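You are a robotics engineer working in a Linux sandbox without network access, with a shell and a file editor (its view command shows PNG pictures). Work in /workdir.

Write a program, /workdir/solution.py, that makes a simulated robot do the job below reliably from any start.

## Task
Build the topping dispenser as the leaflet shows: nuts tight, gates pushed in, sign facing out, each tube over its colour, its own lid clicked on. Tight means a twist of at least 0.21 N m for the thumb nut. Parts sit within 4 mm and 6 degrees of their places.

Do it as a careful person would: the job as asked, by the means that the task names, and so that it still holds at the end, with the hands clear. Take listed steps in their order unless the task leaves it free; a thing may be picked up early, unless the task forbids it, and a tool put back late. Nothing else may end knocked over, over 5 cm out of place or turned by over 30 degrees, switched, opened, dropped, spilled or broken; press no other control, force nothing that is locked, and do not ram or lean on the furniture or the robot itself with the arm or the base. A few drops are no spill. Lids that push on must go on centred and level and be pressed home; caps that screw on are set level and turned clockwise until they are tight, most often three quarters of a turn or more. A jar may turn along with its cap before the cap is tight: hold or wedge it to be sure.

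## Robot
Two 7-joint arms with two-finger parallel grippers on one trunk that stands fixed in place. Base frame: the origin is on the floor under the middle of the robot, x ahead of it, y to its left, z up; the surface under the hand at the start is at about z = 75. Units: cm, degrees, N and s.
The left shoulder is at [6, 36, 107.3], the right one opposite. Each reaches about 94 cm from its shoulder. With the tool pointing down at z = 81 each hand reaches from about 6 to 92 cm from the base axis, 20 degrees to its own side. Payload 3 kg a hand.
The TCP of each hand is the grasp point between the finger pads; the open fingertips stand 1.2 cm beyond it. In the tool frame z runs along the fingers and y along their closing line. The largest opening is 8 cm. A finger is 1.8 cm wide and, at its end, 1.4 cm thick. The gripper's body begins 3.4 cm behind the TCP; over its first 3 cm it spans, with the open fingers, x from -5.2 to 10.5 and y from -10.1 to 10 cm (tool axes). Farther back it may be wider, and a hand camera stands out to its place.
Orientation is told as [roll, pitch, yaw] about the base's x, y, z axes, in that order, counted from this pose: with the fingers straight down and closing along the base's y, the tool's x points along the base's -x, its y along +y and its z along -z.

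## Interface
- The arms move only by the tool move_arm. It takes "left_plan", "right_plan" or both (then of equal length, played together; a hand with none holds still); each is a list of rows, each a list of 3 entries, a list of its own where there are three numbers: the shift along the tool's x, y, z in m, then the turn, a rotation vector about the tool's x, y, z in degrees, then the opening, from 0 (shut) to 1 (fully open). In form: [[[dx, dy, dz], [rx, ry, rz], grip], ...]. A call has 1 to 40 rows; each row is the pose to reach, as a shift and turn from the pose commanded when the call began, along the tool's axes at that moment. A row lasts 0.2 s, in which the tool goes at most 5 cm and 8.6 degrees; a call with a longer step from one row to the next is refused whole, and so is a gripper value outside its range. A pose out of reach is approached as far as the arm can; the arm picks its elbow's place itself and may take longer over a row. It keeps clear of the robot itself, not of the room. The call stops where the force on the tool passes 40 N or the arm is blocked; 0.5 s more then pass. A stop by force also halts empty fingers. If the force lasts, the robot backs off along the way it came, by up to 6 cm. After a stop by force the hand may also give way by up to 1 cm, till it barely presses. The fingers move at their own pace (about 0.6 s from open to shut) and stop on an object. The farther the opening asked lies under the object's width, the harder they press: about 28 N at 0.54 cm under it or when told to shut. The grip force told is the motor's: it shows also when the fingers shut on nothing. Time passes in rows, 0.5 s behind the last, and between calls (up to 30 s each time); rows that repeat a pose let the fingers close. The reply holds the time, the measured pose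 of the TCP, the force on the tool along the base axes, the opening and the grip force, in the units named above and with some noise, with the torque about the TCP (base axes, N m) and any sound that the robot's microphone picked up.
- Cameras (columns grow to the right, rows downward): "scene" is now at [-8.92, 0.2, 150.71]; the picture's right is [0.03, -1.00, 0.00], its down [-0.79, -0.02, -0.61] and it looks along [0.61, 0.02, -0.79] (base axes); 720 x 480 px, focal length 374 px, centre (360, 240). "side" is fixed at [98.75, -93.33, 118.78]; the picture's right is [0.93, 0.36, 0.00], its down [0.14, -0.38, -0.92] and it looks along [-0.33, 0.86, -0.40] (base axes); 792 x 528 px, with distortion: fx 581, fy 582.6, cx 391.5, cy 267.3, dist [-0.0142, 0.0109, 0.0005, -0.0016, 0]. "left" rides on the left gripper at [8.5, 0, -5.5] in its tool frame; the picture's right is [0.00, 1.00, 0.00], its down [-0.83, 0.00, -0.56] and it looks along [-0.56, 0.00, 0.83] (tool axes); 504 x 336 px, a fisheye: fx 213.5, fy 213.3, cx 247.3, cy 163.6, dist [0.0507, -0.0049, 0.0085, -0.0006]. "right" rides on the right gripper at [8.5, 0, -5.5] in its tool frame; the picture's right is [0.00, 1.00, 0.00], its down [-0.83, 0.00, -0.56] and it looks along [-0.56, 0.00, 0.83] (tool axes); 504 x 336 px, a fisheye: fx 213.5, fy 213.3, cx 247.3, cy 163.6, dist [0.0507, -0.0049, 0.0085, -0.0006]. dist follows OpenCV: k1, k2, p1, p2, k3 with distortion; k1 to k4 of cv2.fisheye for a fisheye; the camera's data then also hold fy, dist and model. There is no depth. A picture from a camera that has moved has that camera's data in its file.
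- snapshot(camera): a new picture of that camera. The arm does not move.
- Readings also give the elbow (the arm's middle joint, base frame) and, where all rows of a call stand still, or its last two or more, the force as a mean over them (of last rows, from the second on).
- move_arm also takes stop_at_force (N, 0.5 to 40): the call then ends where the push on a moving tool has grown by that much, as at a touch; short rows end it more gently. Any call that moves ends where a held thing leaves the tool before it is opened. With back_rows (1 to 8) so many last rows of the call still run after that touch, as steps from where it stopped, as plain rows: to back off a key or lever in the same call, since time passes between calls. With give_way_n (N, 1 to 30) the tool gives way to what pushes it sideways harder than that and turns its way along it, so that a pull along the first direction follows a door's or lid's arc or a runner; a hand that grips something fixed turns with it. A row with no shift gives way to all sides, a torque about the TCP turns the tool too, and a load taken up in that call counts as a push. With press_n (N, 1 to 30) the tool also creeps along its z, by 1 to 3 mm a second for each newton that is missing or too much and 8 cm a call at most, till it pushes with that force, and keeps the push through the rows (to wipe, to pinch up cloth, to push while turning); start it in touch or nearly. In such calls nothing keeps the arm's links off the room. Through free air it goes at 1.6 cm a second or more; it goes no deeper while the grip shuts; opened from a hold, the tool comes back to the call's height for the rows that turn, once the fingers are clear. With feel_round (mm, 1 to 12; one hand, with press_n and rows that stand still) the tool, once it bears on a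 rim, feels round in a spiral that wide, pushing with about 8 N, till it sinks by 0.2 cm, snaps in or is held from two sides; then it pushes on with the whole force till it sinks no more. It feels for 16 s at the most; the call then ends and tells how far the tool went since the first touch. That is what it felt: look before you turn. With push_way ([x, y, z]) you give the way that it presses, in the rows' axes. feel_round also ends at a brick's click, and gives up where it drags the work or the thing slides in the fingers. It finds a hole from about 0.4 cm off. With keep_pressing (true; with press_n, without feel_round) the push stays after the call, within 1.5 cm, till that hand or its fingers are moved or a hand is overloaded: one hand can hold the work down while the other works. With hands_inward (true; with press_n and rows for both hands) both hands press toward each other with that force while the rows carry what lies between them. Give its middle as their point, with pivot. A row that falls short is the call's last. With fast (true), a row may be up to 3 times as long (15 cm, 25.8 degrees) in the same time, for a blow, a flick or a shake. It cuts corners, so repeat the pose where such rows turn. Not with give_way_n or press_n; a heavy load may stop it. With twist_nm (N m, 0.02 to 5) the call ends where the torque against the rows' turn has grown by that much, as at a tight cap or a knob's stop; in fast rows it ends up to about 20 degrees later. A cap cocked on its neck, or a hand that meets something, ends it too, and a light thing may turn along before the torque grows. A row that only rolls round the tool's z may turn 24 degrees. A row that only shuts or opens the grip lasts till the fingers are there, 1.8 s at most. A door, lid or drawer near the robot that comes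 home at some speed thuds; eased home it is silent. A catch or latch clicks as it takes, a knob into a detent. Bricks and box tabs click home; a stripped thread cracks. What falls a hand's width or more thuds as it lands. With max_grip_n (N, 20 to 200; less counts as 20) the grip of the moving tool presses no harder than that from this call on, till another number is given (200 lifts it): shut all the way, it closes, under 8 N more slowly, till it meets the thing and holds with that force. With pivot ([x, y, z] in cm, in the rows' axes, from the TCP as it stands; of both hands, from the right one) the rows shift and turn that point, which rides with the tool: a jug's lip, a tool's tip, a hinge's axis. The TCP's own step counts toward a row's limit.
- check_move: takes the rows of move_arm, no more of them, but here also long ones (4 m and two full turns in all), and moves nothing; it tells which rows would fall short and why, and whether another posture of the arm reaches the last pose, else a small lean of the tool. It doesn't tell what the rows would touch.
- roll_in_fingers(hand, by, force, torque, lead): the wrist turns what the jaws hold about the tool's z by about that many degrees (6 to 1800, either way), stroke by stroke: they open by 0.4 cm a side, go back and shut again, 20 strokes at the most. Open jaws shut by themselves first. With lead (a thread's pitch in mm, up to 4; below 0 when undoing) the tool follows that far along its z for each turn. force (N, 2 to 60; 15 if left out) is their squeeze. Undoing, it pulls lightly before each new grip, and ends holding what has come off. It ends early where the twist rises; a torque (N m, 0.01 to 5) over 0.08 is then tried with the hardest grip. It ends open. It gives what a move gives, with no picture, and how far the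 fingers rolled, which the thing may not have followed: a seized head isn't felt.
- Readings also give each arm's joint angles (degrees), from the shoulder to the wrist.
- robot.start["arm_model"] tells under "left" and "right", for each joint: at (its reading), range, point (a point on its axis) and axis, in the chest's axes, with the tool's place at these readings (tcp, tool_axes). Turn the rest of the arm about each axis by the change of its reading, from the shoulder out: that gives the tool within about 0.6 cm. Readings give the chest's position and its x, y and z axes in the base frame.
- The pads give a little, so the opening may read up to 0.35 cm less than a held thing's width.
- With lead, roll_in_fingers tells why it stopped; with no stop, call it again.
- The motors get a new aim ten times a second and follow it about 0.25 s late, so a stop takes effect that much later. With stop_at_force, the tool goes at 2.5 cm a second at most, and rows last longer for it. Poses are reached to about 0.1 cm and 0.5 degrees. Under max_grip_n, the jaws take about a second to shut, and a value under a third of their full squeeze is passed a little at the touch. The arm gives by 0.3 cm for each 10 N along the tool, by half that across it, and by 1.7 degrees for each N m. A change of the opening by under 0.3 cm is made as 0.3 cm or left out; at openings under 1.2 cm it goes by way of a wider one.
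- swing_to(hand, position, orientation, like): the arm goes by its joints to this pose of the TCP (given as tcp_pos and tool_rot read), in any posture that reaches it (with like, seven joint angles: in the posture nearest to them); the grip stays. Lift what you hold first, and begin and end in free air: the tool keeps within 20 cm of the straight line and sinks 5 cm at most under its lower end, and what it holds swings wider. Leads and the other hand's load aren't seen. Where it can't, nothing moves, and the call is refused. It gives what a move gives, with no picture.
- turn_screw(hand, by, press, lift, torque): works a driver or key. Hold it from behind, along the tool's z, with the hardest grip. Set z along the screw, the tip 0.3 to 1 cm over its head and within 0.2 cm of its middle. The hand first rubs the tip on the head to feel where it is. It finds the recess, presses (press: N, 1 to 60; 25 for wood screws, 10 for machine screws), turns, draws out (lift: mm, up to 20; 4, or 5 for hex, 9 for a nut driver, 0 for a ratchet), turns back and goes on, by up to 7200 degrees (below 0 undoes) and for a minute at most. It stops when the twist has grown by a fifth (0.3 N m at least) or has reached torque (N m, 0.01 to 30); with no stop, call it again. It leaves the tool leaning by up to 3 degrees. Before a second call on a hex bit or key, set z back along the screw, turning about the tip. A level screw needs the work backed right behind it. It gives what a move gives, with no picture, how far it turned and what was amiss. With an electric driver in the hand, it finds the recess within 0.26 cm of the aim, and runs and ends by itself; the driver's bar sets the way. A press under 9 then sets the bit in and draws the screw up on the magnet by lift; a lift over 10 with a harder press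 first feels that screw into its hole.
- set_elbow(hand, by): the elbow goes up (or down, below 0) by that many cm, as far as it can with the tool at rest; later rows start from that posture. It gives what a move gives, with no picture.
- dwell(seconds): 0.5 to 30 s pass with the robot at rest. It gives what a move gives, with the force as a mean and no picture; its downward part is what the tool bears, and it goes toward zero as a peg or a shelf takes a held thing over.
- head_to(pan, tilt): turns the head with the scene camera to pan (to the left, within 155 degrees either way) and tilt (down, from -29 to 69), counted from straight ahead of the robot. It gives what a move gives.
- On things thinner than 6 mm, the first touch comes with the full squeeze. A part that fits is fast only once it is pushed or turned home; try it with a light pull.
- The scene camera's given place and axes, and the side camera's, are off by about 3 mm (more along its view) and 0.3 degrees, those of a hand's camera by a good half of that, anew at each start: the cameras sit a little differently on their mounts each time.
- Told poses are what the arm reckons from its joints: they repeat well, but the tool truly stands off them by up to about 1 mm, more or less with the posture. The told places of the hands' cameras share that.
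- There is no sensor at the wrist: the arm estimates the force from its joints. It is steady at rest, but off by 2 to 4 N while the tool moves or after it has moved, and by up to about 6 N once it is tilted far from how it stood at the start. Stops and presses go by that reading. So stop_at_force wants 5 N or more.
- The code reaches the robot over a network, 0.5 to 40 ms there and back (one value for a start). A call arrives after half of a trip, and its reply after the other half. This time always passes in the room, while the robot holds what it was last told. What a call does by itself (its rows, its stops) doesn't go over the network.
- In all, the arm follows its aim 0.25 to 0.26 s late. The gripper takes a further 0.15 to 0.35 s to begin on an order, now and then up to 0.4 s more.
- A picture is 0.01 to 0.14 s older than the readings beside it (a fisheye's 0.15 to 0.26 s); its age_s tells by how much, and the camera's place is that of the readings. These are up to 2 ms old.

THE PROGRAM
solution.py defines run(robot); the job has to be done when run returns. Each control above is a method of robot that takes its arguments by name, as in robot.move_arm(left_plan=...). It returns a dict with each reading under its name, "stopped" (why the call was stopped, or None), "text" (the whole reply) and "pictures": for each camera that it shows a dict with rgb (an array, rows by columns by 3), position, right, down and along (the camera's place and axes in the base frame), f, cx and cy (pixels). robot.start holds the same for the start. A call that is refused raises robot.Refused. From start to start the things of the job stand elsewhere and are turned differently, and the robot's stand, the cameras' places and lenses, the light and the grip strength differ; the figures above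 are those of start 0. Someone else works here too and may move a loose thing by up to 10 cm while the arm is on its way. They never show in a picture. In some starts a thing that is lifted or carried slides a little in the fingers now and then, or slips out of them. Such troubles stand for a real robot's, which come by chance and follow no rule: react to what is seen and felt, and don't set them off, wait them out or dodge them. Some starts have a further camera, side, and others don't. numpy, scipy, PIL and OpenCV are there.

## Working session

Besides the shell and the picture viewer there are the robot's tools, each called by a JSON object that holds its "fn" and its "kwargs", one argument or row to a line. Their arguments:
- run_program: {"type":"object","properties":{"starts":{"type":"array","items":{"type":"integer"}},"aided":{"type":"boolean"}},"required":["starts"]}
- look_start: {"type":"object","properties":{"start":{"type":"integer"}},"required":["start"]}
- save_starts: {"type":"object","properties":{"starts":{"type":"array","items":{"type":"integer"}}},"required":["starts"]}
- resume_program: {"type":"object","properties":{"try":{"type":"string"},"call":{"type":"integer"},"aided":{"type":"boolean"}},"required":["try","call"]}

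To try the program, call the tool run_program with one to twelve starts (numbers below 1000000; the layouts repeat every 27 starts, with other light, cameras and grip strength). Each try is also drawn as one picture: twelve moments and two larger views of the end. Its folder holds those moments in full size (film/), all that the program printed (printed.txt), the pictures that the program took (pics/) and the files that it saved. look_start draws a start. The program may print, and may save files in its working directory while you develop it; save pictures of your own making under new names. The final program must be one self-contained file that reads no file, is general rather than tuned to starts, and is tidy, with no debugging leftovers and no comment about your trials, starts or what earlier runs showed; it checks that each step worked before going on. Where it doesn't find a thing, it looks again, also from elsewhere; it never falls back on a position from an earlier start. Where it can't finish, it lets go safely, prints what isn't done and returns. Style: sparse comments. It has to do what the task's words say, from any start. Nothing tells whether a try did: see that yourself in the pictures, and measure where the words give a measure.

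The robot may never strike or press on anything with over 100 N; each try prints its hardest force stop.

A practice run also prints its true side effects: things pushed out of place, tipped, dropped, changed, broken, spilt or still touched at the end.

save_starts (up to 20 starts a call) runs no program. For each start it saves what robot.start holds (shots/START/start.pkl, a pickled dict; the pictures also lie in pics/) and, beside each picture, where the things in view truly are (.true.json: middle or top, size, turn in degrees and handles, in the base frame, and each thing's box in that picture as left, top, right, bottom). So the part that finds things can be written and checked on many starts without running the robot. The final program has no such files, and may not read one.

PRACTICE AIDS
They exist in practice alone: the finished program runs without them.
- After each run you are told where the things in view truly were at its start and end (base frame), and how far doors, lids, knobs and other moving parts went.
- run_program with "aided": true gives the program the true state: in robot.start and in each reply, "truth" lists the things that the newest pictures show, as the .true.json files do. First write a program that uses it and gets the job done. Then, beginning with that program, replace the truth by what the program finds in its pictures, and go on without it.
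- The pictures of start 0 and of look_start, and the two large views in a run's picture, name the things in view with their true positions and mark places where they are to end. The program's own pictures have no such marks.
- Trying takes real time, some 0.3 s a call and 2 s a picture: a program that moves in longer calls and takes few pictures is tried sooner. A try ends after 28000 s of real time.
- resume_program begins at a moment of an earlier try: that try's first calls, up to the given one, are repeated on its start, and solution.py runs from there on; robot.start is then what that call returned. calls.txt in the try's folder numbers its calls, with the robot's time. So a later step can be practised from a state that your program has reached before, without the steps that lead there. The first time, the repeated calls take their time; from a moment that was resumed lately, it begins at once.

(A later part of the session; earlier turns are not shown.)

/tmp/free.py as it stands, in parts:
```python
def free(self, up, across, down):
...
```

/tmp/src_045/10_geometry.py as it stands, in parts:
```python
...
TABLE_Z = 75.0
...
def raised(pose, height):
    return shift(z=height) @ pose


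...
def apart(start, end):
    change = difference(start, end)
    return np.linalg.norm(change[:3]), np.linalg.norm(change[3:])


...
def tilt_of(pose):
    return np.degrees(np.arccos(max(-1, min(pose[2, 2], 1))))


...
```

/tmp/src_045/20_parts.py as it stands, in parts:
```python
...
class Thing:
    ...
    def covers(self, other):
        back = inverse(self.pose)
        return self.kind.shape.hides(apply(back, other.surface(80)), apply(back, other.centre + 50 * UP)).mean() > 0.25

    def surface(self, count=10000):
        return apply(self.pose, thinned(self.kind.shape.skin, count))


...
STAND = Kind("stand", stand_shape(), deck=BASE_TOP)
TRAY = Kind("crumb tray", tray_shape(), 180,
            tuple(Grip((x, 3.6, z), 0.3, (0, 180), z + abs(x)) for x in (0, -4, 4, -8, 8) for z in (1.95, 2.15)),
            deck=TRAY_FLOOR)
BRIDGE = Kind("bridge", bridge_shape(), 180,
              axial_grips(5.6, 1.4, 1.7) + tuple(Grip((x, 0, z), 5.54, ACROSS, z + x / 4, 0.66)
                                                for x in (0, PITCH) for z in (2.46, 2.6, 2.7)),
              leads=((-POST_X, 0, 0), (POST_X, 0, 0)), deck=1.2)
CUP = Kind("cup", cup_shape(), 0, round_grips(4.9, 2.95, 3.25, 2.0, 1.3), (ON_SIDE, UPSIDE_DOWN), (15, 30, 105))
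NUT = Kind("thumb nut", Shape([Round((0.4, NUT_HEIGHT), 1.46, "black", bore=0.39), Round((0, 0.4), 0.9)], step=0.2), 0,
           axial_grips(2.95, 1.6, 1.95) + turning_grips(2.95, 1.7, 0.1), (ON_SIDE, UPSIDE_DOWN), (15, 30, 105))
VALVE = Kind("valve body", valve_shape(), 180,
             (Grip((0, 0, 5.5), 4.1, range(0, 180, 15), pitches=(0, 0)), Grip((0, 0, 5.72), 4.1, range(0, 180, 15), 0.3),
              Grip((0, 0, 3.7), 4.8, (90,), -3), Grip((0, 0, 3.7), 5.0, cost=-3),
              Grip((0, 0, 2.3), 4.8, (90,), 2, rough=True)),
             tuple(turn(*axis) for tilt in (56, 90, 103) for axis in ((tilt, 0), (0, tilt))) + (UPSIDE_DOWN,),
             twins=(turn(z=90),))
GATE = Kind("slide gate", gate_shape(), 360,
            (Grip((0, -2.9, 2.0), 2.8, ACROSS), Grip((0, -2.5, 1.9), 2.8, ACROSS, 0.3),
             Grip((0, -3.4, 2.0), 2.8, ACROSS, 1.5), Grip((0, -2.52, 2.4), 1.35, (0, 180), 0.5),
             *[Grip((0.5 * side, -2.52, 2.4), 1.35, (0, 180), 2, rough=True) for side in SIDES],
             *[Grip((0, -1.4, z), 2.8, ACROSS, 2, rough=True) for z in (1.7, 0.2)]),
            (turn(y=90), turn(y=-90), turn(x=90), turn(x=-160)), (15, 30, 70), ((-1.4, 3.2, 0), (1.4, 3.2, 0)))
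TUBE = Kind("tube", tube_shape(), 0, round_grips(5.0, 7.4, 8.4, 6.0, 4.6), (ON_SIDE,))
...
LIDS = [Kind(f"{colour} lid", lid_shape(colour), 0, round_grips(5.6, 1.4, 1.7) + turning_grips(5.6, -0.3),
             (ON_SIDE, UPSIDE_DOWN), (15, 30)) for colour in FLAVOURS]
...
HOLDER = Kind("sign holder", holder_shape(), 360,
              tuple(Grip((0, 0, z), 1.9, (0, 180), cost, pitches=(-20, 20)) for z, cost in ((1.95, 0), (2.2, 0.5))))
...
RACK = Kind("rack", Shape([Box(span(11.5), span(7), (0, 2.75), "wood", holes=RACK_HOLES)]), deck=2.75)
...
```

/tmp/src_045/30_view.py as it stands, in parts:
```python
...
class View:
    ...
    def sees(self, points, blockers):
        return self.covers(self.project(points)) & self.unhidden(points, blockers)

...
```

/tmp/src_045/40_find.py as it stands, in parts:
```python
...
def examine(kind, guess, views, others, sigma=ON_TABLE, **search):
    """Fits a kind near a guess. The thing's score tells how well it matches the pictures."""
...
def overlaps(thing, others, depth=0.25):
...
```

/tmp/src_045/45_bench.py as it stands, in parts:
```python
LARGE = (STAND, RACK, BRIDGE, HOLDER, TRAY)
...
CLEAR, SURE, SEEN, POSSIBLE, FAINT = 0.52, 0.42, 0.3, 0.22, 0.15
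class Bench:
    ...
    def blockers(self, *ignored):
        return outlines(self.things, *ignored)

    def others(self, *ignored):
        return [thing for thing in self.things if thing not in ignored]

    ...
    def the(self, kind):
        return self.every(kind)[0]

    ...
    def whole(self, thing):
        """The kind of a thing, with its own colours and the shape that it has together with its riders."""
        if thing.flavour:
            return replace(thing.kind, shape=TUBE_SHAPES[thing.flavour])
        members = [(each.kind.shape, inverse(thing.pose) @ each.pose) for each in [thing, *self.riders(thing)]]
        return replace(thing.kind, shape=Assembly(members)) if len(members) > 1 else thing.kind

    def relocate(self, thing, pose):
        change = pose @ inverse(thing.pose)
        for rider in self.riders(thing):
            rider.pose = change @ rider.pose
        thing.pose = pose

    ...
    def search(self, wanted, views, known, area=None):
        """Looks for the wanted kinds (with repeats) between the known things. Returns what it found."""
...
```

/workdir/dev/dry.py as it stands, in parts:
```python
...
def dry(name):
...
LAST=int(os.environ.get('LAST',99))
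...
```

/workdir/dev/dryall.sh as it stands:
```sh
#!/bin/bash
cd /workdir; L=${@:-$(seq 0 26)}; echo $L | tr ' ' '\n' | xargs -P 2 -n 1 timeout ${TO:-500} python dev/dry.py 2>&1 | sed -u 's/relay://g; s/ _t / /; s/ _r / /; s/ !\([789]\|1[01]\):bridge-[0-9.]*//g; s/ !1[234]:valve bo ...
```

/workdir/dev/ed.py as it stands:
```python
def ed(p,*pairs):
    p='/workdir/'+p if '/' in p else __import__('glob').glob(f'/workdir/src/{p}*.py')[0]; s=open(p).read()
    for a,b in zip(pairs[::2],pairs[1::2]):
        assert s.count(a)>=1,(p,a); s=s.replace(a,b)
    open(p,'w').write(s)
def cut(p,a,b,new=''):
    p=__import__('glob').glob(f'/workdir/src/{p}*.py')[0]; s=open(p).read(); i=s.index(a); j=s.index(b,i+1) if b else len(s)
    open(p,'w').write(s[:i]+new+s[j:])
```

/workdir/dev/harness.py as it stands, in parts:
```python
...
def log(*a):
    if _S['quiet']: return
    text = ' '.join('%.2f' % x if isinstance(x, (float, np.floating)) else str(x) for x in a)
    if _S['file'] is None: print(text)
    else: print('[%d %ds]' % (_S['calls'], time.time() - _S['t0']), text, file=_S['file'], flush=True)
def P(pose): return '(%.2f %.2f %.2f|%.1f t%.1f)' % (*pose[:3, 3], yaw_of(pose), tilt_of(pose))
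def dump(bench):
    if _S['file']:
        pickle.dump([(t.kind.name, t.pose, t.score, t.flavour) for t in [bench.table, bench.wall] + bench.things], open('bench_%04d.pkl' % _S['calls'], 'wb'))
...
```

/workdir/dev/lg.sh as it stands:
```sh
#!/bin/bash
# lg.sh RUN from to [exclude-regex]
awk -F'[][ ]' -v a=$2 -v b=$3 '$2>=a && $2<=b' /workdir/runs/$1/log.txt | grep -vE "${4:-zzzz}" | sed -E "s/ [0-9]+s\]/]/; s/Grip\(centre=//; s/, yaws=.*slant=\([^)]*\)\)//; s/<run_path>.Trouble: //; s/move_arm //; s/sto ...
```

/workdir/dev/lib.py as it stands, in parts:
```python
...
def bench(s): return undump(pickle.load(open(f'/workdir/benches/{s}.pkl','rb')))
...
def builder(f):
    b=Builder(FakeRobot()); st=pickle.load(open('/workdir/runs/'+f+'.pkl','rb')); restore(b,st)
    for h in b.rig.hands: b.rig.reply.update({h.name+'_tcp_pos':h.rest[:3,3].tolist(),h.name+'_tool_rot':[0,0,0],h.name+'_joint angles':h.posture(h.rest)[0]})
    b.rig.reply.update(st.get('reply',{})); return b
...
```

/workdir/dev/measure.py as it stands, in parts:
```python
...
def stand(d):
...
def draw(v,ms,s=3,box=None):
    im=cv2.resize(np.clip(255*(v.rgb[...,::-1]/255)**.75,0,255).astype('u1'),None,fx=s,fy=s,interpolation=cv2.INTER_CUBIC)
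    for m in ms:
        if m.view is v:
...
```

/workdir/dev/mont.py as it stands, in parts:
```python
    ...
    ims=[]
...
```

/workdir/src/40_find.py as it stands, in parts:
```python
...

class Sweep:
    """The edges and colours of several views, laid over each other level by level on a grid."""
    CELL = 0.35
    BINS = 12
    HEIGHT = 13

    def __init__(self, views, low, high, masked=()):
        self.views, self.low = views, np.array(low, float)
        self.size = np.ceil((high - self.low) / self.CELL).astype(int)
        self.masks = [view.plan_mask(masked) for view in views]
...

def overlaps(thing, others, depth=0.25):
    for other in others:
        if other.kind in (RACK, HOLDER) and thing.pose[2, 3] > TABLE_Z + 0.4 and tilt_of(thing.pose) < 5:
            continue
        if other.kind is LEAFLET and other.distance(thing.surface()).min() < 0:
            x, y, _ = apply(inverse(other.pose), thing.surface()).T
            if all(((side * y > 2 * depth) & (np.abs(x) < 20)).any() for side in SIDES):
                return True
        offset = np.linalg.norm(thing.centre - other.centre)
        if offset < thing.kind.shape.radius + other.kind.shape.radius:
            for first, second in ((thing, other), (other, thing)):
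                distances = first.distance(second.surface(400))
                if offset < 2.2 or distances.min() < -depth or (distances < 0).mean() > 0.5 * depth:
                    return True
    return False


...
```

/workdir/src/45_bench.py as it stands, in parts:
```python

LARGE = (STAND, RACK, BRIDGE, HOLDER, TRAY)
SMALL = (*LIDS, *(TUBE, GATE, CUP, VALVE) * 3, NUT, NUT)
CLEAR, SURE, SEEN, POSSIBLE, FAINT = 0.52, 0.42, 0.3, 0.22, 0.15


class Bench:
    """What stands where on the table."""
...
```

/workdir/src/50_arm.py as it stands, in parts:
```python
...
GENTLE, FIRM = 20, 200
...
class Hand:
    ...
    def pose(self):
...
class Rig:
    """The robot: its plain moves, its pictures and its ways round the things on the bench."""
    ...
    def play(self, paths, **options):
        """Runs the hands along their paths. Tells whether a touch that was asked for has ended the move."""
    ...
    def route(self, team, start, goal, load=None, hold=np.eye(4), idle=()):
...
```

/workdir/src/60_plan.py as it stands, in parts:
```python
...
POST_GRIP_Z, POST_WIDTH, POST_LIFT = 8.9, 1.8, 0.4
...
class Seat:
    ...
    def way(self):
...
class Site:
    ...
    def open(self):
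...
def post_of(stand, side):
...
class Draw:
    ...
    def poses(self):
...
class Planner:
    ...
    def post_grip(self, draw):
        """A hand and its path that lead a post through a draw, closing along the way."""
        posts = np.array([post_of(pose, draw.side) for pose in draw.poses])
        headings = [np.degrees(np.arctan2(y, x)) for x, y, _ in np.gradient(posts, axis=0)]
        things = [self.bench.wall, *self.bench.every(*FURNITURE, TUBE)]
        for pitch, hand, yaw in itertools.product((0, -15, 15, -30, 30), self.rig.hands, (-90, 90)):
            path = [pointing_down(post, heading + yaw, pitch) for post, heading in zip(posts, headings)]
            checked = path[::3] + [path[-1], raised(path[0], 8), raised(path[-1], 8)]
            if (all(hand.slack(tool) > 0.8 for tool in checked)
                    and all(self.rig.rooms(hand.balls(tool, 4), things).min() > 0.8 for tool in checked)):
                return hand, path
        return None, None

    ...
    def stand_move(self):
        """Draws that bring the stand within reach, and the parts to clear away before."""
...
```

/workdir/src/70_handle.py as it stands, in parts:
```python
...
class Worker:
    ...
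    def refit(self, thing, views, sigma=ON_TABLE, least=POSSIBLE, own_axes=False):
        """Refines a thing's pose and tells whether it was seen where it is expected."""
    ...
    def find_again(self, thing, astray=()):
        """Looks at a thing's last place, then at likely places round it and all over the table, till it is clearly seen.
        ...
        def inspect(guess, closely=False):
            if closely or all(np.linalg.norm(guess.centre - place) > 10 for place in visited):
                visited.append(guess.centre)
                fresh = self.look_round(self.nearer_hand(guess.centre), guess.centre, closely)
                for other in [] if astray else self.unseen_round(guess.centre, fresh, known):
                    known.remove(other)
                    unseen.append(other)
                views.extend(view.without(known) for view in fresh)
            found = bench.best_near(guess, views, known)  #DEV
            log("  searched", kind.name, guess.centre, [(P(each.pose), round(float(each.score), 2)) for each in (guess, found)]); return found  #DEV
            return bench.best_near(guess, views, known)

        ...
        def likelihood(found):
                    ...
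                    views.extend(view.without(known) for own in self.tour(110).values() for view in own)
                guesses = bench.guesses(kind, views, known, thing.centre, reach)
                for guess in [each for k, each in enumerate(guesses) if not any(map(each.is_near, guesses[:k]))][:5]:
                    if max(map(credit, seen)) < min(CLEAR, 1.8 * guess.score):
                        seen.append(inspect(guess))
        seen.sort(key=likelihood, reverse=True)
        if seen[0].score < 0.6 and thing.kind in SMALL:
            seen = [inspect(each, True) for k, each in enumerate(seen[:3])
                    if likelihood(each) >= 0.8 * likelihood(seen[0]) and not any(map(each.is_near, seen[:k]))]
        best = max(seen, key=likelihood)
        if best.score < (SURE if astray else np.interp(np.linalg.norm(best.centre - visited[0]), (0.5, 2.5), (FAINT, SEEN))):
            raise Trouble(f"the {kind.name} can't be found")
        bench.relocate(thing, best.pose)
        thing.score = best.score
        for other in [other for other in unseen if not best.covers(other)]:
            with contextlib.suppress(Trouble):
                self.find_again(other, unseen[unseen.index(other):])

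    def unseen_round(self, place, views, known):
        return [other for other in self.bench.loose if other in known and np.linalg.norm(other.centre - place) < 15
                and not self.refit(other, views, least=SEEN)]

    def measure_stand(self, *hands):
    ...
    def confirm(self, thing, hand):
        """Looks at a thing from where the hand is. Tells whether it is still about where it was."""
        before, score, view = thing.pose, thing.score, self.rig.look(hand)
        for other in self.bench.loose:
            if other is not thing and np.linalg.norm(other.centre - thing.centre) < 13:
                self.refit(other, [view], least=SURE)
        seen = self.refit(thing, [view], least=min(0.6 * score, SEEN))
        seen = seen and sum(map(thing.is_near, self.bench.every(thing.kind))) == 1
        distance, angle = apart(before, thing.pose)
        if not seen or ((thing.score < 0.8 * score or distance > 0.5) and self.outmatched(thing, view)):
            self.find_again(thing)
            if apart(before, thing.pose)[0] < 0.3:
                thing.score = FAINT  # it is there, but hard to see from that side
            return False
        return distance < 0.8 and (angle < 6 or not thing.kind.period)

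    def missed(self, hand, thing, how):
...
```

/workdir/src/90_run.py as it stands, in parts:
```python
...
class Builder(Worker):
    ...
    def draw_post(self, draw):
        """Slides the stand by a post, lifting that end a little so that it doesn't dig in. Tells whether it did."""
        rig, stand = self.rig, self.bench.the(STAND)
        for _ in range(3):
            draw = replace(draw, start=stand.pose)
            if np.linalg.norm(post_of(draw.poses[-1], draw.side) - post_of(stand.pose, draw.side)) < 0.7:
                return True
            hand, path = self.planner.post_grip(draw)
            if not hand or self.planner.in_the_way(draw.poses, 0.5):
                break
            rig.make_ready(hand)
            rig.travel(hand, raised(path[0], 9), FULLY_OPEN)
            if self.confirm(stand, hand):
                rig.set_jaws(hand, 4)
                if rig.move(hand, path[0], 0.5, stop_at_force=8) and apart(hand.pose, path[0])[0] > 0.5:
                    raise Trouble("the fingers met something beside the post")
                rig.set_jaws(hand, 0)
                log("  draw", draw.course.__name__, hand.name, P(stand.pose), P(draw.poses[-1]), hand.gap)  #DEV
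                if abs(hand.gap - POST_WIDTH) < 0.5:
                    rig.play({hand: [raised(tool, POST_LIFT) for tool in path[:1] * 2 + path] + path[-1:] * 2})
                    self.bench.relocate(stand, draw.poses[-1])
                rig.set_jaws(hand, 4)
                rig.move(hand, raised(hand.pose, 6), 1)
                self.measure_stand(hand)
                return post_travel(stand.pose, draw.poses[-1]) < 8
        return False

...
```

```bash
cd /workdir && cat > /tmp/e.py <<'E'
exec(open('/workdir/dev/ed.py').read())
ed('40', '''def overlaps(thing, others, depth=0.25):
    for other in others:
        if other.kind in (RACK, HOLDER) and thing.pose[2, 3] > TABLE_Z + 0.4 and tilt_of(thing.pose) < 5:
            continue
''', '''def overlaps(thing, others, depth=0.25):
    """Whether a thing runs into another one that it can't have knocked away."""
    for other in others:
        if other.kind in (RACK, HOLDER) and thing.pose[2, 3] > TABLE_Z + 0.4 and tilt_of(thing.pose) < 5:
            continue
        if thing.kind.shape.radius > 8 and other.kind in SMALL and not other.parent:
            continue
''', '''class Sweep:
''', '''LARGE = (STAND, RACK, BRIDGE, HOLDER, TRAY)
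SMALL = (*LIDS, *(TUBE, GATE, CUP, VALVE) * 3, NUT, NUT)


class Sweep:
''')
ed('45', '''LARGE = (STAND, RACK, BRIDGE, HOLDER, TRAY)
SMALL = (*LIDS, *(TUBE, GATE, CUP, VALVE) * 3, NUT, NUT)
''', '')
ed('70', '''self.unseen_round(guess.centre, fresh, known):''', '''self.unseen_round(guess, fresh, known):''',
'''                    if likelihood(each) >= 0.8 * likelihood(seen[0]) and not any(map(each.is_near, seen[:k]))]
''', '''                    if likelihood(each) >= 0.8 * likelihood(seen[0]) and not any(map(each.is_near, seen[:k]))]
        elif thing.kind in LARGE and cdist([seen[0].centre], visited).min() > 10:
            seen.append(inspect(seen[0]))
''', '''        for other in [other for other in unseen if not best.covers(other)]:
            with contextlib.suppress(Trouble):
                self.find_again(other, unseen[unseen.index(other):])

    def unseen_round(self, place, views, known):
        return [other for other in self.bench.loose if other in known and np.linalg.norm(other.centre - place) < 15
                and not self.refit(other, views, least=SEEN)]
''', '''        self.round_up([other for other in unseen if not best.covers(other)])

    def round_up(self, astray):
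        for k, thing in enumerate(astray):
            try:
                self.find_again(thing, astray[k:])
            except Trouble:
                self.blanks.append(thing.centre)

    def neighbours(self, thing, reach):
        return [other for other in self.bench.loose if other is not thing and np.linalg.norm(other.centre - thing.centre) < reach]

    def unseen_round(self, thing, views, known):
        return [other for other in self.neighbours(thing, 12 + thing.kind.shape.radius)
                if other in known and not self.refit(other, views, least=SEEN)]

    def has_gone(self, thing, view):
        """Refines a thing's pose. Tells whether its place is in sight and newly found empty."""
        return (not self.refit(thing, [view], least=SURE)
                and all(np.linalg.norm(thing.centre - place) > 0.1 for place in self.blanks)
                and view.sees(thing.surface(60), self.bench.blockers(thing)).mean() > 0.5
                and not self.refit(thing, [view], least=POSSIBLE))
''', '''        for other in self.bench.loose:
            if other is not thing and np.linalg.norm(other.centre - thing.centre) < 13:
                self.refit(other, [view], least=SURE)
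''', '''        gone = [other for other in self.neighbours(thing, 13) if self.has_gone(other, view)]
''', '''        return distance < 0.8 and (angle < 6 or not thing.kind.period)
''', '''        self.round_up(gone)
        return not gone and distance < 0.8 and (angle < 6 or not thing.kind.period)
''')
E
python /tmp/e.py; sed -n '/def work_loose/,/def nudge/p' src/70_handle.py; cat dev/dry_stubs.py; cat dev/mc3.py
```

```text
    def work_loose(self, thing):
        """Slides a part that lies where no grasp fits, or makes room for that. Tells whether it did."""
        if not self.planner.site(thing).open() and (stroke := self.planner.stroke(thing)):
            self.nudge(thing, stroke)
            return True
        reserved = [Thing(ELBOW_ROOM, shift(*thing.centre))]
        for other in sorted(self.bench.loose, key=lambda each: np.linalg.norm(each.centre - thing.centre)):
            if 0 < np.linalg.norm(other.centre - thing.centre) < 12 and self.planner.stopover(other, reserved=reserved):
                self.clear_away(other, reserved)
                return True
        return False

    def nudge(self, thing, stroke):
_take=Worker.take
def _t(s,thing,plan):
    def p():
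        g=plan()
        if g: s.rig.robot.width=g.grip.width
        return g
    return _take(s,thing,p)
Worker.take=_t
_relay=Worker.relay
def _r(s,thing,plan): s.rig.robot.notes.append('relay:%d:%s'%(_S['step'],thing.kind.name.split()[-1])); return _relay(s,thing,plan)
Worker.relay=_r
Worker.look_round=lambda *a:[]
Builder.read_sign=lambda *a:None
Builder.squeeze=lambda s,team,sign:100*(15-abs(list(team.values())[0][0,3]))
_dp=Builder.draw_post
def _d(s,draw):
    side,course=draw.side,draw.course; s.rig.robot.width=1.8; a=s.bench.the(STAND).pose; ok=_dp(s,draw); b=s.bench.the(STAND).pose
    s.rig.robot.notes.append('%s%.0f/%.0f'%(course.__name__[0],np.linalg.norm(post_of(a,side)-post_of(b,side)),apart(a,b)[1])); return ok
Builder.draw_post=_d
_log=log
def log(*a):
    if a[0]=='TROUBLE' or a[0]=='  no way': _S['R'].notes.append('<%d:%s>'%(_S['step'],str(a[1])[-22:]))
    _log(*a)
Worker.sticking_out=lambda *a:0
Rig.look=lambda s,h:type('V',(),dict(sees=lambda *a:np.zeros(1)))()
if os.environ.get('ONCE'): ATTEMPTS=1
Worker.bears_down=lambda *a:True
# mc3.py FIRST_SEED SECONDS | mc3.py -v SEED: dry-runs the step of a part that has fallen somewhere
import sys,os; os.environ['NOSAVE']='1'
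exec(open('/workdir/dev/dry.py').read().split("if __name__")[0])
RUNS=[r[14:] for r in sorted(glob.glob('/workdir/runs/0[34][29]_start1*')) if os.path.exists(r+'/state_21.pkl')]
Worker.find_again=lambda *a:None
_n=Worker.nudge
def _nn(s,t,st): s.rig.robot.width=0; s.rig.robot.notes.append('nudge'); h=dict(s.rig.robot.hits); _n(s,t,st); s.rig.robot.hits={k:v for k,v in s.rig.robot.hits.items() if k in h or k[1]!=t.kind.name}
Worker.nudge=_nn
def case(rng):
    while True:
        run=RUNS[rng.integers(len(RUNS))]; k=int(rng.integers(2,21))
        B=builder(run+'/state_%02d'%k); b=B.bench; nxt=pickle.load(open('/workdir/runs/%s/state_%02d.pkl'%(run,k+1),'rb'))
        T=[b.table,b.wall]+b.things; t=[T[i] for i in nxt['fitted'].values() if not T[i].parent][0]; kind=t.kind
        way=(b.the(STAND).centre-t.centre)*(1,1,0); p=t.centre+unit(way)*min(rng.uniform(3,25),np.linalg.norm(way))
        rests=[np.eye(4),*kind.tipped]; rest=kind.resting(rests[rng.integers(len(rests))])
        pose=shift(p[0],p[1],TABLE_Z)@turn(z=rng.uniform(0,360))@rest; d=turn(z=rng.normal(0,70))[:3,:3]@unit(way)
        th=[b.wall,*b.others(t)]; hit=lambda q:next((o for o in th if o.distance(apply(q,thinned(kind.shape.skin,150))).min()<0.02 or (kind in LARGE and Thing(kind,q).distance(o.surface(200)).min()<.02)),None)
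        if hit(pose): continue
        o=None
        for _ in range(int(rng.uniform(0,26)**2/26*5)):
            q=shift(*d*.2)@pose
            if (o:=hit(q)): break
            pose=q
        if not on_table(b.table,pose[:3,3],0): continue
        t.pose=pose; return run,k,B,t,o
ATTEMPTS=int(os.environ.get("TRIES",2)); _b=builder; _i=Worker.install
def one(seed):
    global builder,LAST
    builder=_b; run,k,B,t,o=case(np.random.default_rng(seed)); LAST=k
    print(seed,t.kind.name,P(t.pose),o and o.kind.name,np.round(apply(inverse(B.bench.the(STAND).pose),t.centre)[:2]),end=' ')
    builder=lambda n:B; Worker.install=lambda s,things,seat:_i(s,[t],seat)
    try: dry(run+'/state_%02d'%k)
    except Exception: print('CRASH',traceback.format_exc()[-400:].replace('\n','|'),flush=True)
    return B,t
if __name__=='__main__':
    T0=time.time()
    if sys.argv[1] in('-v','-q'): [one(int(s)) for s in sys.argv[2:]]
    else:
        for seed in itertools.count(int(sys.argv[1])):
            if time.time()-T0>float(sys.argv[2]): break
            one(seed)
```

```bash
cd /workdir && cat > /tmp/e.py <<'E'
exec(open('/workdir/dev/ed.py').read())
ed('70', '''                and not self.refit(thing, [view], least=POSSIBLE))
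''', '''                and examine(self.bench.whole(thing), thing.pose, [view], self.bench.others(thing)).score < POSSIBLE)
''')
E
python /tmp/e.py; grep -n "^def fit" -A3 src/30_view.py | cut -c1-160; W=220 dev/lg.sh 045_start152 30 190 "elbow|swing_to|max_grip|refit (?!stand)" | grep -v "refit [^s]\|refit sl\|hold \|carry\|gripped\|{stop: \(14\|6\)}" | cut -c1-210 | head -50
```

```text
241:def fit(shape, guess, views, sigma, blockers=(), reach=6, about=(0, 0, 0), starts=1, own_axes=False):
242-    """Refines a pose by its edges, turning it about one of its points. Also gives the share of the edges found."""
243-    pose = guess = guess @ shift(*about)
244-    back, axes = inverse(shift(*about)), np.kron(np.eye(2), guess[:3, :3] if own_axes else np.eye(3))
[34] refit stand (61.70 -4.73 75.00|-95.4 t0.0) [0.06 0.04 0. 0. 0. 0.04] 0.58
[34] refit sign holder (58.12 28.92 75.00|63.3 t0.0) [ 0.05 -0. 0. 0. 0. 0.34] 0.43
[34] mount [-0.02 -0.1 -0.01 -0.43 -0.09 -0.27] 9
[34] mount [-0.07 -0.05 -0.05 -0.11 0.28 -0.11] 9
[34] STEP 1 stand
[34] stand (61.69 -4.72 75.00|-95.3 t0.0) [(towed, 1, (52.80 16.69 75.00|-151.1 t0.0)), (swung, -1, (46.50 -5.98 75.00|120.0 t0.0))] [sign holder, green lid, cup, cup, slide gate]
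[34] take sign holder (58.26 28.83 75.00|62.9 t0.0) left (0, 0, 1.95), width=1.9 lean 0 0.85
[37] refit sign holder (58.28 28.88 75.00|63.0 t0.0) [0.02 0.05 0. 0. 0. 0.07] 0.42
[39] refit sign holder (58.25 28.92 75.00|63.1 t0.0) [-0.04 0.04 0. 0. 0. 0.09] 0.48
[54] take green lid (71.47 22.38 75.00|-0.0 t0.0) left (0, 0, 1.4), width=5.6 lean 0 0.34
[74] take cup (49.86 16.69 75.00|0.0 t0.0) left (0, 0, 2.95), width=4.9 lean 10 0.89
[91] take cup (45.51 1.08 75.00|0.0 t0.0) right (0, 0, 2.95), width=4.9 lean 10 1.16
[111] take slide gate (49.51 -10.22 75.00|-170.8 t0.0) right (0, -2.9, 2.0), width=2.8 lean 15 2.13
[134] refit stand (61.64 -4.71 75.00|-95.3 t0.0) [-0.04 0.01 0. 0. 0. -0.07] 0.62
[136] {stop: 8} left [61.07, -18.73, 83.9] F [-1.0, -2.2, 2.6] gap 3.99 
[137] draw towed left (61.64 -4.71 75.00|-95.3 t0.0) (52.80 16.69 75.00|-151.1 t0.0) 1.78
[138] {} left [56.63, -12.45, 84.32] F [-1.6, -1.8, 0.3] gap 0.00 stopped in row 11 (left hand): the held thing left the tool; the commanded pose is now the measured one
[138] TROUBLE a move was stopped: stopped in row 11 (left hand): the held thing left the tool; the commanded pose is now the measured one
[149] refit stand (61.15 -5.77 75.00|-97.7 t0.0) [-0.49 -1.06 0. 0. 0. -2.3 ] 0.23
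[155] searched stand [61.64 -4.71 80.83] [((61.64 -4.71 75.00|-95.3 t0.0), 1.0), ((59.16 -1.48 75.00|-105.2 t0.0), 0.63)]
[155] stand (59.16 -1.48 75.00|-105.2 t0.0) [(towed, 1, (53.09 16.14 75.00|-153.2 t0.0)), (swung, -1, (46.50 -5.98 75.00|120.0 t0.0))] []
[160] refit stand (59.12 -1.46 75.00|-105.1 t0.0) [-0.05 0.02 0. 0. 0. 0.03] 0.63
[162] {stop: 8} left [56.13, -15.19, 83.96] F [-0.5, -0.5, 1.2] gap 3.99 
[163] draw towed left (59.12 -1.46 75.00|-105.1 t0.0) (53.09 16.14 75.00|-153.2 t0.0) 1.78
[164] {} left [51.9, -8.22, 84.37] F [-1.7, -2.4, 0.4] gap 0.00 stopped in row 12 (left hand): the held thing left the tool; the commanded pose is now the measured one
[164] TROUBLE a move was stopped: stopped in row 12 (left hand): the held thing left the tool; the commanded pose is now the measured one
[175] refit stand (58.25 -1.06 75.00|-108.6 t0.0) [-0.86 0.4 0. 0. 0. -3.51] 0.22
[181] searched stand [59.12 -1.46 80.83] [((59.12 -1.46 75.00|-105.1 t0.0), 1.0), ((56.84 2.06 75.00|-115.6 t0.0), 0.63)]
[181] stand (56.84 2.06 75.00|-115.6 t0.0) [(towed, 1, (52.51 17.96 75.00|-161.3 t0.0)), (swung, -1, (45.00 -1.98 75.00|120.0 t0.0))] []
[185] refit stand (56.81 2.06 75.00|-115.7 t0.0) [-0.02 -0. 0. 0. 0. -0.09] 0.64
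[187] {stop: 8} left [51.47, -10.94, 83.93] F [-1.9, -2.0, 3.1] gap 3.99 
[188] draw towed left (56.81 2.06 75.00|-115.7 t0.0) (52.51 17.96 75.00|-161.3 t0.0) 1.78
[189] {} left [47.52, -3.27, 84.4] F [-0.2, -3.4, 0.5] gap 0.00 stopped in row 12 (left hand): the held thing left the tool; the commanded pose is now the measured one
[189] TROUBLE a move was stopped: stopped in row 12 (left hand): the held thing left the tool; the commanded pose is now the measured onegrep: warning: ? at start of expression
```

```bash
cd /workdir && cat > /tmp/a.py <<'E'
import re,glob,numpy as np
for d in sorted(glob.glob('runs/0[34][0-9]_*/log.txt')):
    L=open(d).read().splitlines(); out=[]
    for i,l in enumerate(L):
        m=re.search(r'draw (towed|swung) \w+ \(([-\d.]+) ([-\d.]+) [\d.]+\|([-\d.]+) .*\(([-\d.]+) ([-\d.]+) [\d.]+\|([-\d.]+)',l)
        if m:
            x,y,a,X,Y,A=map(float,m.groups()[1:]); u=lambda a:np.array([np.cos(np.radians(a)),np.sin(np.radians(a))])
            w,s=max(((np.array([X-x,Y-y])+s*14*(u(A)-u(a)),s) for s in(1,-1)),key=lambda w:np.linalg.norm(w[0]))
            ang=np.degrees(np.arccos(w@(s*u(a))/np.linalg.norm(w)))
            r=re.search(r'stopped in row (\d+)',L[i+1]) 
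            out.append('%s%.0f@%.0f%s'%(m[1][0],np.linalg.norm(w),ang,' SLIP'+r[1] if r else ''))
    if out: print(d[5:17],', '.join(out),end=' | ')
E
python /tmp/a.py
```

```text
034_start31/ t13@93, s56@175, t4@89 SLIP5, t3@85 | 035_start54/ t8@88, s26@117 | 035_start57/ t5@6, s16@105 | 035_start58/ t13@93, s56@175, t5@84 | 035_start67/ t1@65, s40@134 SLIP5, s39@132 SLIP4, s38@131 | 035_start73/ t4@76, s1@87 | 036_start106 t11@75, t10@103, t1@15, s37@127 | 036_start81/ t8@104, s29@118 | 036_start83/ t3@90, s5@94 | 036_start85/ t13@92, s62@179 | 036_start86/ t11@32, s39@129 | 036_start96/ t12@20, s23@112 | 036_start98/ s40@130, t21@117, s11@100 | 037_start110 t3@89, s5@94 | 037_start111 t5@3, s17@106 | 037_start112 t47@149 SLIP12, t40@143 SLIP13, t34@135 SLIP13, t26@127 SLIP15, t18@117, s32@121 | 037_start113 t11@32, s39@129 | 037_start114 t7@95 | 037_start115 t7@123, s61@171 | 037_start116 t2@67, s1@87 | 037_start117 t5@63, s61@174 | 037_start119 t3@76, s4@92 | 037_start120 t5@87 | 037_start121 t3@66, s38@129 | 039_start122 t8@6, t2@53, s31@120 | 039_start123 t12@20, s23@112 | 039_start125 t35@140 SLIP12, t28@133 SLIP12, t25@127 SLIP13, t15@120, s41@131 | 039_start126 t7@64, s21@110, t2@75 | 039_start127 t7@102, s1@89 | 039_start129 t3@82, s3@92 | 039_start130 t16@100, s39@129 | 039_start131 t6@62, s61@171 | 039_start132 t3@108, s25@113 | 039_start133 t21@88, s37@127 | 040_start0/l t8@105, s29@118 | 040_start1/l t16@18, s16@105 | 040_start11/ t3@76, s4@92 | 040_start14/ t8@5, t2@51, s31@120 | 040_start17/ t35@140 SLIP13 | 040_start19/ t7@103, s2@87 | 040_start3/l t4@20, s18@107 | 040_start6/l t7@79 | 040_start8/l t2@70, s1@85 | 040_start9/l t5@63, s61@174 | 041_start2/l t5@90, s4@92 | 041_start4/l t54@170 SLIP17, t7@172, s61@171 | 042_start135 t8@105, s30@119 | 042_start136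 t16@18 SLIP21, t2@9, s16@105 | 042_start137 t3@89, s5@94 | 042_start138 t4@20, s19@107 | 042_start139 t47@149 SLIP12, t40@145 SLIP12, t33@138 SLIP13, t26@131 SLIP14, t19@123 SLIP16, t8@117, s33@122 | 042_start140 t10@35, t2@65, s37@127 | 042_start141 t7@78 | 042_start142 t7@123 SLIP12, t2@168, s61@171 | 042_start143 t2@68, s1@89 | 042_start144 t5@63, s61@174 | 045_start146 t3@76, s4@92 | 045_start147 t5@87 | 045_start148 t6@136, s45@137 | 045_start149 t8@5, t2@50, s31@120 | 045_start150 t7@3, s25@113 | 045_start152 t35@140 SLIP11, t29@134 SLIP12, t27@129 SLIP12, t16@122 SLIP20, t7@113, s36@126 | 045_start153 t7@64, s21@110, t2@77 | 045_start154 t7@103, s1@88 | 045_start156 t3@82, s3@92 | 045_start157 t16@100, s39@129 | 
```

```bash
cd /workdir && cat > /tmp/e.py <<'E'
exec(open('/workdir/dev/ed.py').read())
ed('60', '''        """A hand and its path that lead a post through a draw, closing along the way."""
        posts = np.array([post_of(pose, draw.side) for pose in draw.poses])
        headings = [np.degrees(np.arctan2(y, x)) for x, y, _ in np.gradient(posts, axis=0)]
''', '''        """A hand and its path that lead a post through a draw, closing along the drag, which is most along the stand."""
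        posts = np.array([post_of(pose, draw.side) for pose in draw.poses])
        drags = [way + 3 * (way @ pose[:3, 0]) * pose[:3, 0] for way, pose in zip(np.gradient(posts, axis=0), draw.poses)]
        headings = [np.degrees(np.arctan2(y, x)) for x, y, _ in drags]
''')
ed('90', '''                    rig.play({hand: [raised(tool, POST_LIFT) for tool in path[:1] * 2 + path] + path[-1:] * 2})
                    self.bench.relocate(stand, draw.poses[-1])
''', '''                    lifted = [raised(tool, POST_LIFT) for tool in path[:1] * 2 + path]
                    rig.play({hand: lifted + path[-1:] * 2}, max_grip_n=FIRM)
                    self.bench.relocate(stand, draw.poses[np.argmin([apart(tool, hand.pose)[0] for tool in path])])
''')
E
python /tmp/e.py; (NOSAVE=1 LAST=1 TO=200 dev/dryall.sh > /tmp/dry1.txt 2>&1 &) ; W=220 dev/lg.sh 045_start150 555 564 "refit" | cut -c1-330; W=220 dev/lg.sh 045_start147 300 345 "max_grip|swing" | cut -c1-200 | grep -v "stop: \(14\|6\)\|roll" | head -30
```

```text
[555] {stop: 14} left [40.03, 32.88, 79.6] F [0.9, 0.6, 1.8] gap 4.40 
[556] {stop: 6} left [40.01, 32.8, 76.95] F [0.8, 0.6, 3.2] gap 4.40 
[560] gripped 2.77 18.9 [ 1. -0.2 1.9] [ 0.02 0.05 -0.02 -0.13 0.03 0.48]
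[561] carry [2, 5, 8, 10, 13, 15, 18, 20, 23, 25, 28, 28, 28, 28, 28, 28, 28, 28, 28, 28, 28, 28, 28, 28, 28, 28, 28, 26, 23, 19, 16, 15] 
[562] TROUBLE a pose was out of reach
[562] carry [15, 15, 14, 12, 8, 6, 6, 6, 6, 6, 6, 6, 3, 1, 1, 1] 
[564] hold [-0.01 -0. ] 0.76 gap 2.74
[305] refit stand (62.77 8.31 75.00|81.4 t0.0) [-0.1 0.08 0. 0. 0. 0.17] 0.51
[305] refit bridge (62.05 8.51 84.40|81.2 t0.0) [ 0.06 -0.02 0. 0. 0. -0.29] 0.63
[310] touched 0.07
[310] STEP 9 valve body
[310] take valve body (76.55 10.69 75.00|20.8 t0.0) left (0, 0, 3.7), width=5.0 lean 0 -2.03
[314] refit valve body (76.54 10.66 75.00|20.5 t0.0) [-0.01 -0.02 0. 0. 0. -0.22] 0.62
[316] refit valve body (76.60 10.94 75.00|21.7 t0.0) [0.06 0.28 0. 0. 0. 1.17] 0.13
[322] refit slide gate (78.89 23.95 75.00|32.2 t0.0) [ 0. -0.07 0. 0. 0. 0.56] 0.59
[322] searched valve body [76.54 10.66 77.75] [((76.54 10.66 75.00|20.5 t0.0), 1.0), ((80.52 -1.35 77.46|-97.8 t90.9), 0.61)]
[322] TROUBLE there is no way to take the valve body
[329] refit stand (62.79 8.30 75.00|81.4 t0.0) [ 0.02 -0.01 0. 0. 0. -0.04] 0.55
[329] refit bridge (62.07 8.51 84.40|81.2 t0.0) [-0. 0.01 0. 0. 0. 0.04] 0.64
[335] searched valve body [79.34 1.13 77.42] [((80.52 -1.35 77.46|-97.8 t90.9), 1.0), ((80.49 -1.35 77.46|-154.9 t90.9), 0.7)]
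[335] take valve body (31.63 50.97 75.00|-108.2 t0.0) left (0, 0, 3.7), width=5.0 lean 10 -0.97
[338] refit tube (36.79 40.94 75.00|0.0 t0.0) [0.02 0.01 0. 0. 0. 0.03] 0.50
[338] refit valve body (31.60 50.94 75.00|-108.5 t0.0) [-0.03 -0.03 0. 0. 0. -0.29] 0.59
[340] refit tube (36.80 40.93 75.00|0.0 t0.0) [ 0.01 -0. 0. 0. 0. 0.01] 0.52
[340] refit valve body (31.59 50.96 75.00|-108.4 t0.0) [-0.01 0.02 0. 0. 0. 0.12] 0.58
```

```bash
cd /workdir && while pgrep -f dev/dry.py >/dev/null; do sleep 3; done; sort -n /tmp/dry1.txt | cut -c1-150
```

```text
Still running in the background as job /tmp/bash_jobs.1000/1e5209ddf3eb (pid 12558).
```

```bash
cd /workdir && sort -n /tmp/dry1.txt | cut -c1-150; ps aux --sort=-%cpu | head -5 | cut -c1-150; kill -- -$(cat /tmp/bash_jobs.1000/1e5209ddf3eb/pid)
```

```text
0 ok calls 57 rows 432 37s 1:bridge 1:lid 1:tube t9/17 s28/54 
1 ok calls 29 rows 256 25s 1:bridge t16/8 s18/33 
2 ok calls 30 rows 263 26s 1:bridge t3/6 s5/9 
3 ok calls 16 rows 176 13s t5/0 s17/32 
4 ok calls 76 rows 609 43s 1:holder 1:nut 1:cup 1:cup t46/71 s36/72 
5 ok calls 101 rows 718 65s 1:lid 1:bridge 1:cup 1:body 1:gate 1:nut t11/10 s39/79 
6 ok calls 7 rows 66 14s t7/13 s0/0 
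8 ok calls 15 rows 136 14s t2/3 s1/2 
10 ok calls 0 rows 0 3s  
11 ok calls 29 rows 261 27s 1:bridge t3/5 s4/7 
12 ok calls 29 rows 243 29s 1:bridge t4/8 s1/2 
13 ok calls 114 rows 795 62s 1:bridge 1:lid 1:lid 1:nut 1:tube 1:nut 1:gate t3/5 s38/77 
14 ok calls 43 rows 327 24s 1:lid 1:nut t8/1 s33/64 
15 ok calls 73 rows 567 55s 1:bridge 1:lid 1:cup 1:nut t12/6 s23/43 
16 ok calls 0 rows 0 2s  
17 ok calls 87 rows 681 33s 1:holder 1:lid 1:gate 1:cup 1:cup t35/56 s43/89 
18 ok calls 29 rows 246 16s 1:tray t7/11 s22/41 
19 ok calls 15 rows 119 13s t6/12 s2/3 
20 ok calls 0 rows 0 2s  
21 ok calls 29 rows 199 18s 1:gate t3/6 s3/6 
USER       PID %CPU %MEM    VSZ   RSS TTY      STAT START   TIME COMMAND
root         1  0.4  0.3  67828 15388 ?        S<Ll Jan03   4:40 /process_api --firecracker-init --addr 0.0.0.0:2024 --max-ws-buffer-size 32768 --bloc
```

```bash
cd /workdir && pkill -f "xargs -P"; pkill -f "python dev/dr[y]"; pkill -f "3.13 dev/dr[y]"; cat > /tmp/a.py <<'E'
exec(open('/workdir/dev/lib.py').read())
import signal
b=builder(sys.argv[1]+'/state_01'); fi=Rig.file_in; C=Counter()
def f(s,g):
    t=time.time(); r=fi(s,g); C['file',bool(r)]+=1; C['t']+=time.time()-t
    if not r and C['file',False]<3: print([P(x) for x in g.values()],P(s.bench.the(STAND).pose)); pickle.dump((g[s.hands[0]],g[s.hands[1]],s.bench.the(STAND).pose),open('/tmp/fi.pkl','wb'))
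    return r
Rig.file_in=f
def h(*a): print('TIMEOUT',C); os._exit(0)
signal.signal(signal.SIGALRM,h); signal.alarm(50); t=time.time()
d,bl=b.planner.stand_move(); print(P(d[-1].goal),len(d),time.time()-t,C)
E
python -u /tmp/a.py 042_start144 & python -u /tmp/a.py 045_start157; wait
```

```text
(54.00 2.00 75.00|80.0 t0.0) 2 7.989933252334595 Counter({('file', True): 1, 't': 0.3378736972808838})
(46.50 16.00 75.00|110.0 t0.0) 2 21.07881736755371 Counter({('file', True): 1, 't': 0.11836910247802734})
```

```bash
cd /workdir && (NOSAVE=1 LAST=1 timeout 60 python -u dev/dry.py 9 -v 2>&1 | cut -c1-200 | head -14) & cd /workdir; (NOSAVE=1 LAST=1 timeout 60 python -u dev/dry.py 042_start144/state_01 -v 2>&1 | cut -c1-200 | head -14 > /tmp/o2); wait; cat /tmp/o2
```

```text
STEP 1 stand
 stand (57.12 -19.14 75.00|-90.5 t0.0) [('towed', -1, '(54.56 -16.43 75.00|-82.1 t0.0)'), ('swung', 1, '(46.50 16.00 75.00|110.0 t0.0)')] ['crumb tray', 'thumb nut', 'cup']
 take crumb tray (45.34 5.28 75.00|164.7 t0.0) right Grip(centre=(0, 3.6, 2.15), width=0.3, yaws=(0, 180), cost=2.15, play=1.6, pitches=(-180, 180), rough=False, slant=(0, 0, 0)) lean 10 3.34
   elbow [ 0.02  0.01 -0.01] [ 42.65  16.74   0.   125.19  12.21  44.07  48.67]
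  gripped 0.30 0.1 [0. 0. 0.] [ 0.  0.  0. -0. -0.  0.]
  carry [2, 5, 9, 10, 10, 8, 8, 8, 8, 8, 8, 8, 8, 8, 8, 8, 8, 8, 8, 8, 8, 8, 8, 6, 3, 1] [3, 5, 8, 10, 10, 10, 10, 10, 10, 10, 10, 10, 10, 10, 10, 10, 10, 10, 10, 10, 10, 10, 10, 8, 6, 3, 1]
   elbow [ 0.01 -0.02 -0.01] [-48.28  14.76   0.   145.62   4.11  29.48   7.97]
 take thumb nut (43.89 -26.20 75.00|0.0 t0.0) right Grip(centre=(0, 0, 1.6), width=2.95, yaws=(0,), cost=0.0, play=1.6, pitches=(-180, 180), rough=False, slant=(0, 0, 0)) lean 10 2.06
  gripped 2.95 0.1 [0. 0. 0.] [0. 0. 0. 0. 0. 0.]
  carry [0, 0, 0, 0, 0, 0, 1, 1, 1, 1, 1, 1, 1] [0, 0, 0, 0, 0, 0, 1, 1, 1, 1, 1, 1, 1]
 take cup (43.00 -17.67 75.00|0.0 t0.0) left Grip(centre=(0, 0, 2.95), width=4.9, yaws=(0,), cost=0.0, play=1.6, pitches=(-180, 180), rough=False, slant=(0, 0, 0)) lean 15 2.34
   elbow [ 0.01 -0.01 -0.01] [55.71 38.66  0.   87.29 -1.19 69.02 -3.71]
  gripped 4.90 0.1 [0. 0. 0.] [ 0.  0.  0. -0. -0.  0.]
  carry [0, 0, 0, 0, 0, 0, 0, 0, 0, 0, 0, 0, 0, 0, 0, 1] [2, 3, 3, 3, 3, 3, 3, 3, 3, 3, 3, 3, 3, 3, 3, 1]
STEP 1 stand
 stand (57.19 -19.00 75.00|-90.6 t0.0) [('towed', -1, '(54.59 -16.42 75.00|-82.0 t0.0)'), ('swung', 1, '(46.50 16.00 75.00|110.0 t0.0)')] ['crumb tray', 'thumb nut', 'cup']
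 take crumb tray (45.42 5.32 75.00|165.3 t0.0) right Grip(centre=(0, 3.6, 2.15), width=0.3, yaws=(0, 180), cost=2.15, play=1.6, pitches=(-180, 180), rough=False, slant=(0, 0, 0)) lean 10 3.34
  gripped 0.30 0.1 [-0.3  0.2  0. ] [0. 0. 0. 0. 0. 0.]
  carry [2, 5, 9, 10, 10, 8, 8, 8, 8, 8, 8, 8, 8, 8, 8, 8, 8, 8, 8, 8, 8, 8, 8, 6, 3, 1] [2, 5, 8, 10, 10, 10, 10, 10, 10, 10, 10, 10, 10, 10, 10, 10, 10, 10, 10, 10, 10, 10, 10, 8, 5, 3, 1]
 take thumb nut (43.99 -26.07 75.00|0.0 t0.0) right Grip(centre=(0, 0, 1.6), width=2.95, yaws=(0,), cost=0.0, play=1.6, pitches=(-180, 180), rough=False, slant=(0, 0, 0)) lean 10 2.04
  gripped 2.95 0.1 [-0.3  0.2  0. ] [0. 0. 0. 0. 0. 0.]
  carry [0, 0, 0, 0, 0, 0, 1, 1, 1, 1, 1, 1, 1] [0, 0, 0, 0, 0, 0, 1, 1, 1, 1, 1, 1, 1]
 take cup (43.07 -17.52 75.00|0.0 t0.0) left Grip(centre=(0, 0, 2.95), width=4.9, yaws=(0,), cost=0.0, play=1.6, pitches=(-180, 180), rough=False, slant=(0, 0, 0)) lean 15 2.33
   elbow [ 0.03 -0.01  0.  ] [55.59 38.5   0.   87.55 -1.22 68.91 -3.8 ]
  gripped 4.90 0.0 [-2.   0.6 -1.5] [ 0. -0.  0.  0.  0.  0.]
  carry [0, 0, 0, 0, 0, 0, 0, 0, 0, 0, 0, 0, 0, 0, 0, 1] [2, 3, 3, 3, 3, 3, 3, 3, 3, 3, 3, 3, 3, 3, 3, 1]
  draw towed left (57.19 -19.00 75.00|-90.6 t0.0) (54.59 -16.42 75.00|-82.0 t0.0) 1.80
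   elbow [ 0.03 -0.    0.02] [ -1.45 -28.05   0.   139.02  -0.    69.03  -1.45]
```

```bash
cd /workdir && grep -h "  stand (" runs/042_start144/log.txt runs/045_start157/log.txt runs/042_start142/log.txt | cut -c1-200; (NOSAVE=1 LAST=1 timeout 150 python -u dev/dry.py 045_start157/state_01 -v 2>&1 | grep -v "elbow\|carry\|gripped\| take" | cut -c1-200 | head -14) & cd /workdir; (NOSAVE=1 LAST=1 timeout 150 python -u dev/dry.py 042_start144/state_01 -v 2>&1 | grep -v "elbow\|carry\|gripped\| take" | cut -c1-200 | head -14 > /tmp/o2); wait; cat /tmp/o2
```

```text
[35 351s]  stand (57.19 -19.00 75.00|-90.6 t0.0) [('towed', -1, '(54.59 -16.42 75.00|-82.0 t0.0)'), ('swung', 1, '(46.50 16.00 75.00|110.0 t0.0)')] ['crumb tray', 'thumb nut', 'cup']
[35 238s]  stand (72.89 3.68 75.00|-171.5 t0.0) [('towed', 1, '(72.62 12.57 75.00|159.1 t0.0)'), ('swung', -1, '(54.01 2.01 75.00|80.0 t0.0)')] ['bridge', 'sign holder', 'slide gate', 'slide gate']
[36 336s]  stand (63.23 -21.19 75.00|-87.5 t0.0) [('towed', -1, '(60.33 -24.88 75.00|-76.5 t0.0)'), ('swung', 1, '(48.00 6.00 75.00|120.0 t0.0)')] ['crumb tray', 'thumb nut', 'cup', 'slide gate', 'thu
[150 804s]  stand (59.94 -23.36 75.00|-75.3 t0.0) [('towed', -1, '(60.48 -24.85 75.00|-76.0 t0.0)'), ('swung', 1, '(48.00 6.00 75.00|120.0 t0.0)')] []
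STEP 1 stand
 stand (72.89 3.68 75.00|-171.5 t0.0) [('towed', 1, '(72.62 12.57 75.00|159.1 t0.0)'), ('swung', -1, '(54.01 2.01 75.00|80.0 t0.0)')] ['bridge', 'sign holder', 'slide gate', 'slide gate']
  draw towed left (72.89 3.68 75.00|-171.5 t0.0) (72.62 12.57 75.00|159.1 t0.0) 1.80
  draw swung left (72.62 12.57 75.00|159.1 t0.0) (54.01 2.01 75.00|80.0 t0.0) 1.80
STEP 1 stand
 stand (57.19 -19.00 75.00|-90.6 t0.0) [('towed', -1, '(54.59 -16.42 75.00|-82.0 t0.0)'), ('swung', 1, '(46.50 16.00 75.00|110.0 t0.0)')] ['crumb tray', 'thumb nut', 'cup']
  draw towed left (57.19 -19.00 75.00|-90.6 t0.0) (54.59 -16.42 75.00|-82.0 t0.0) 1.80
  draw swung right (54.59 -16.42 75.00|-82.0 t0.0) (46.50 16.00 75.00|110.0 t0.0) 1.80
```

```bash
cd /workdir && cat > /tmp/a.py <<'E'
import sys,os,signal,traceback; os.environ.update(NOSAVE='1',LAST='1')
exec(open('/workdir/dev/dry.py').read().split("if __name__")[0])
def h(s,f): print([(x.name,x.lineno) for x in traceback.extract_stack(f)][2:12]); os._exit(0)
signal.signal(signal.SIGALRM,h); signal.alarm(60)
dry('045_start157/state_01')
E
time python -u /tmp/a.py
```

```text
[('persist', 267), ('place_stand', 84), ('suits_holder', 497), ('holder_move', 547), ('sign_way', 532), ('file_in', 382), ('<genexpr>', 383), ('route', 378), ('level_way', 227), ('between', 78)]
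real	1m0.326s
user	0m57.745s
sys	0m2.183s
```

```bash
cd /workdir && cat > /tmp/a.py <<'E'
import sys,os,signal,traceback; os.environ.update(NOSAVE='1',LAST='1')
exec(open('/workdir/dev/dry.py').read().split("if __name__")[0])
fi=Rig.file_in
def f(s,g):
    r=fi(s,g)
    if not r:
        print([P(x) for x in g.values()],P(s.bench.the(STAND).pose),[(P(h.pose),h.opening,h.gap) for h in s.hands]); exec(open('/workdir/dev/free.py').read(),globals()); 
        for a,b in itertools.permutations(g):
            print(a.name,'first'); 
            if s.route(a.alone,a.rest,g[a],idle={b:b.rest}): print('second'); s.route(b.alone,b.rest,g[b],idle={a:g[a]})
        os._exit(0)
    return r
Rig.file_in=f
dry('045_start157/state_01')
E
time python -u /tmp/a.py > /tmp/o1; grep -v "  slack" /tmp/o1 | awk 'NR<3 || /first|second|ok/ || NR%6==0' | cut -c1-220 | head -30
```

```text
045_start157/state_01 ok calls 72 rows 531 212s relay:1:bridge relay:1:holder relay:1:gate relay:1:gate t16/29 s39/79 
real	3m32.811s
user	3m23.758s
sys	0m8.668s
```

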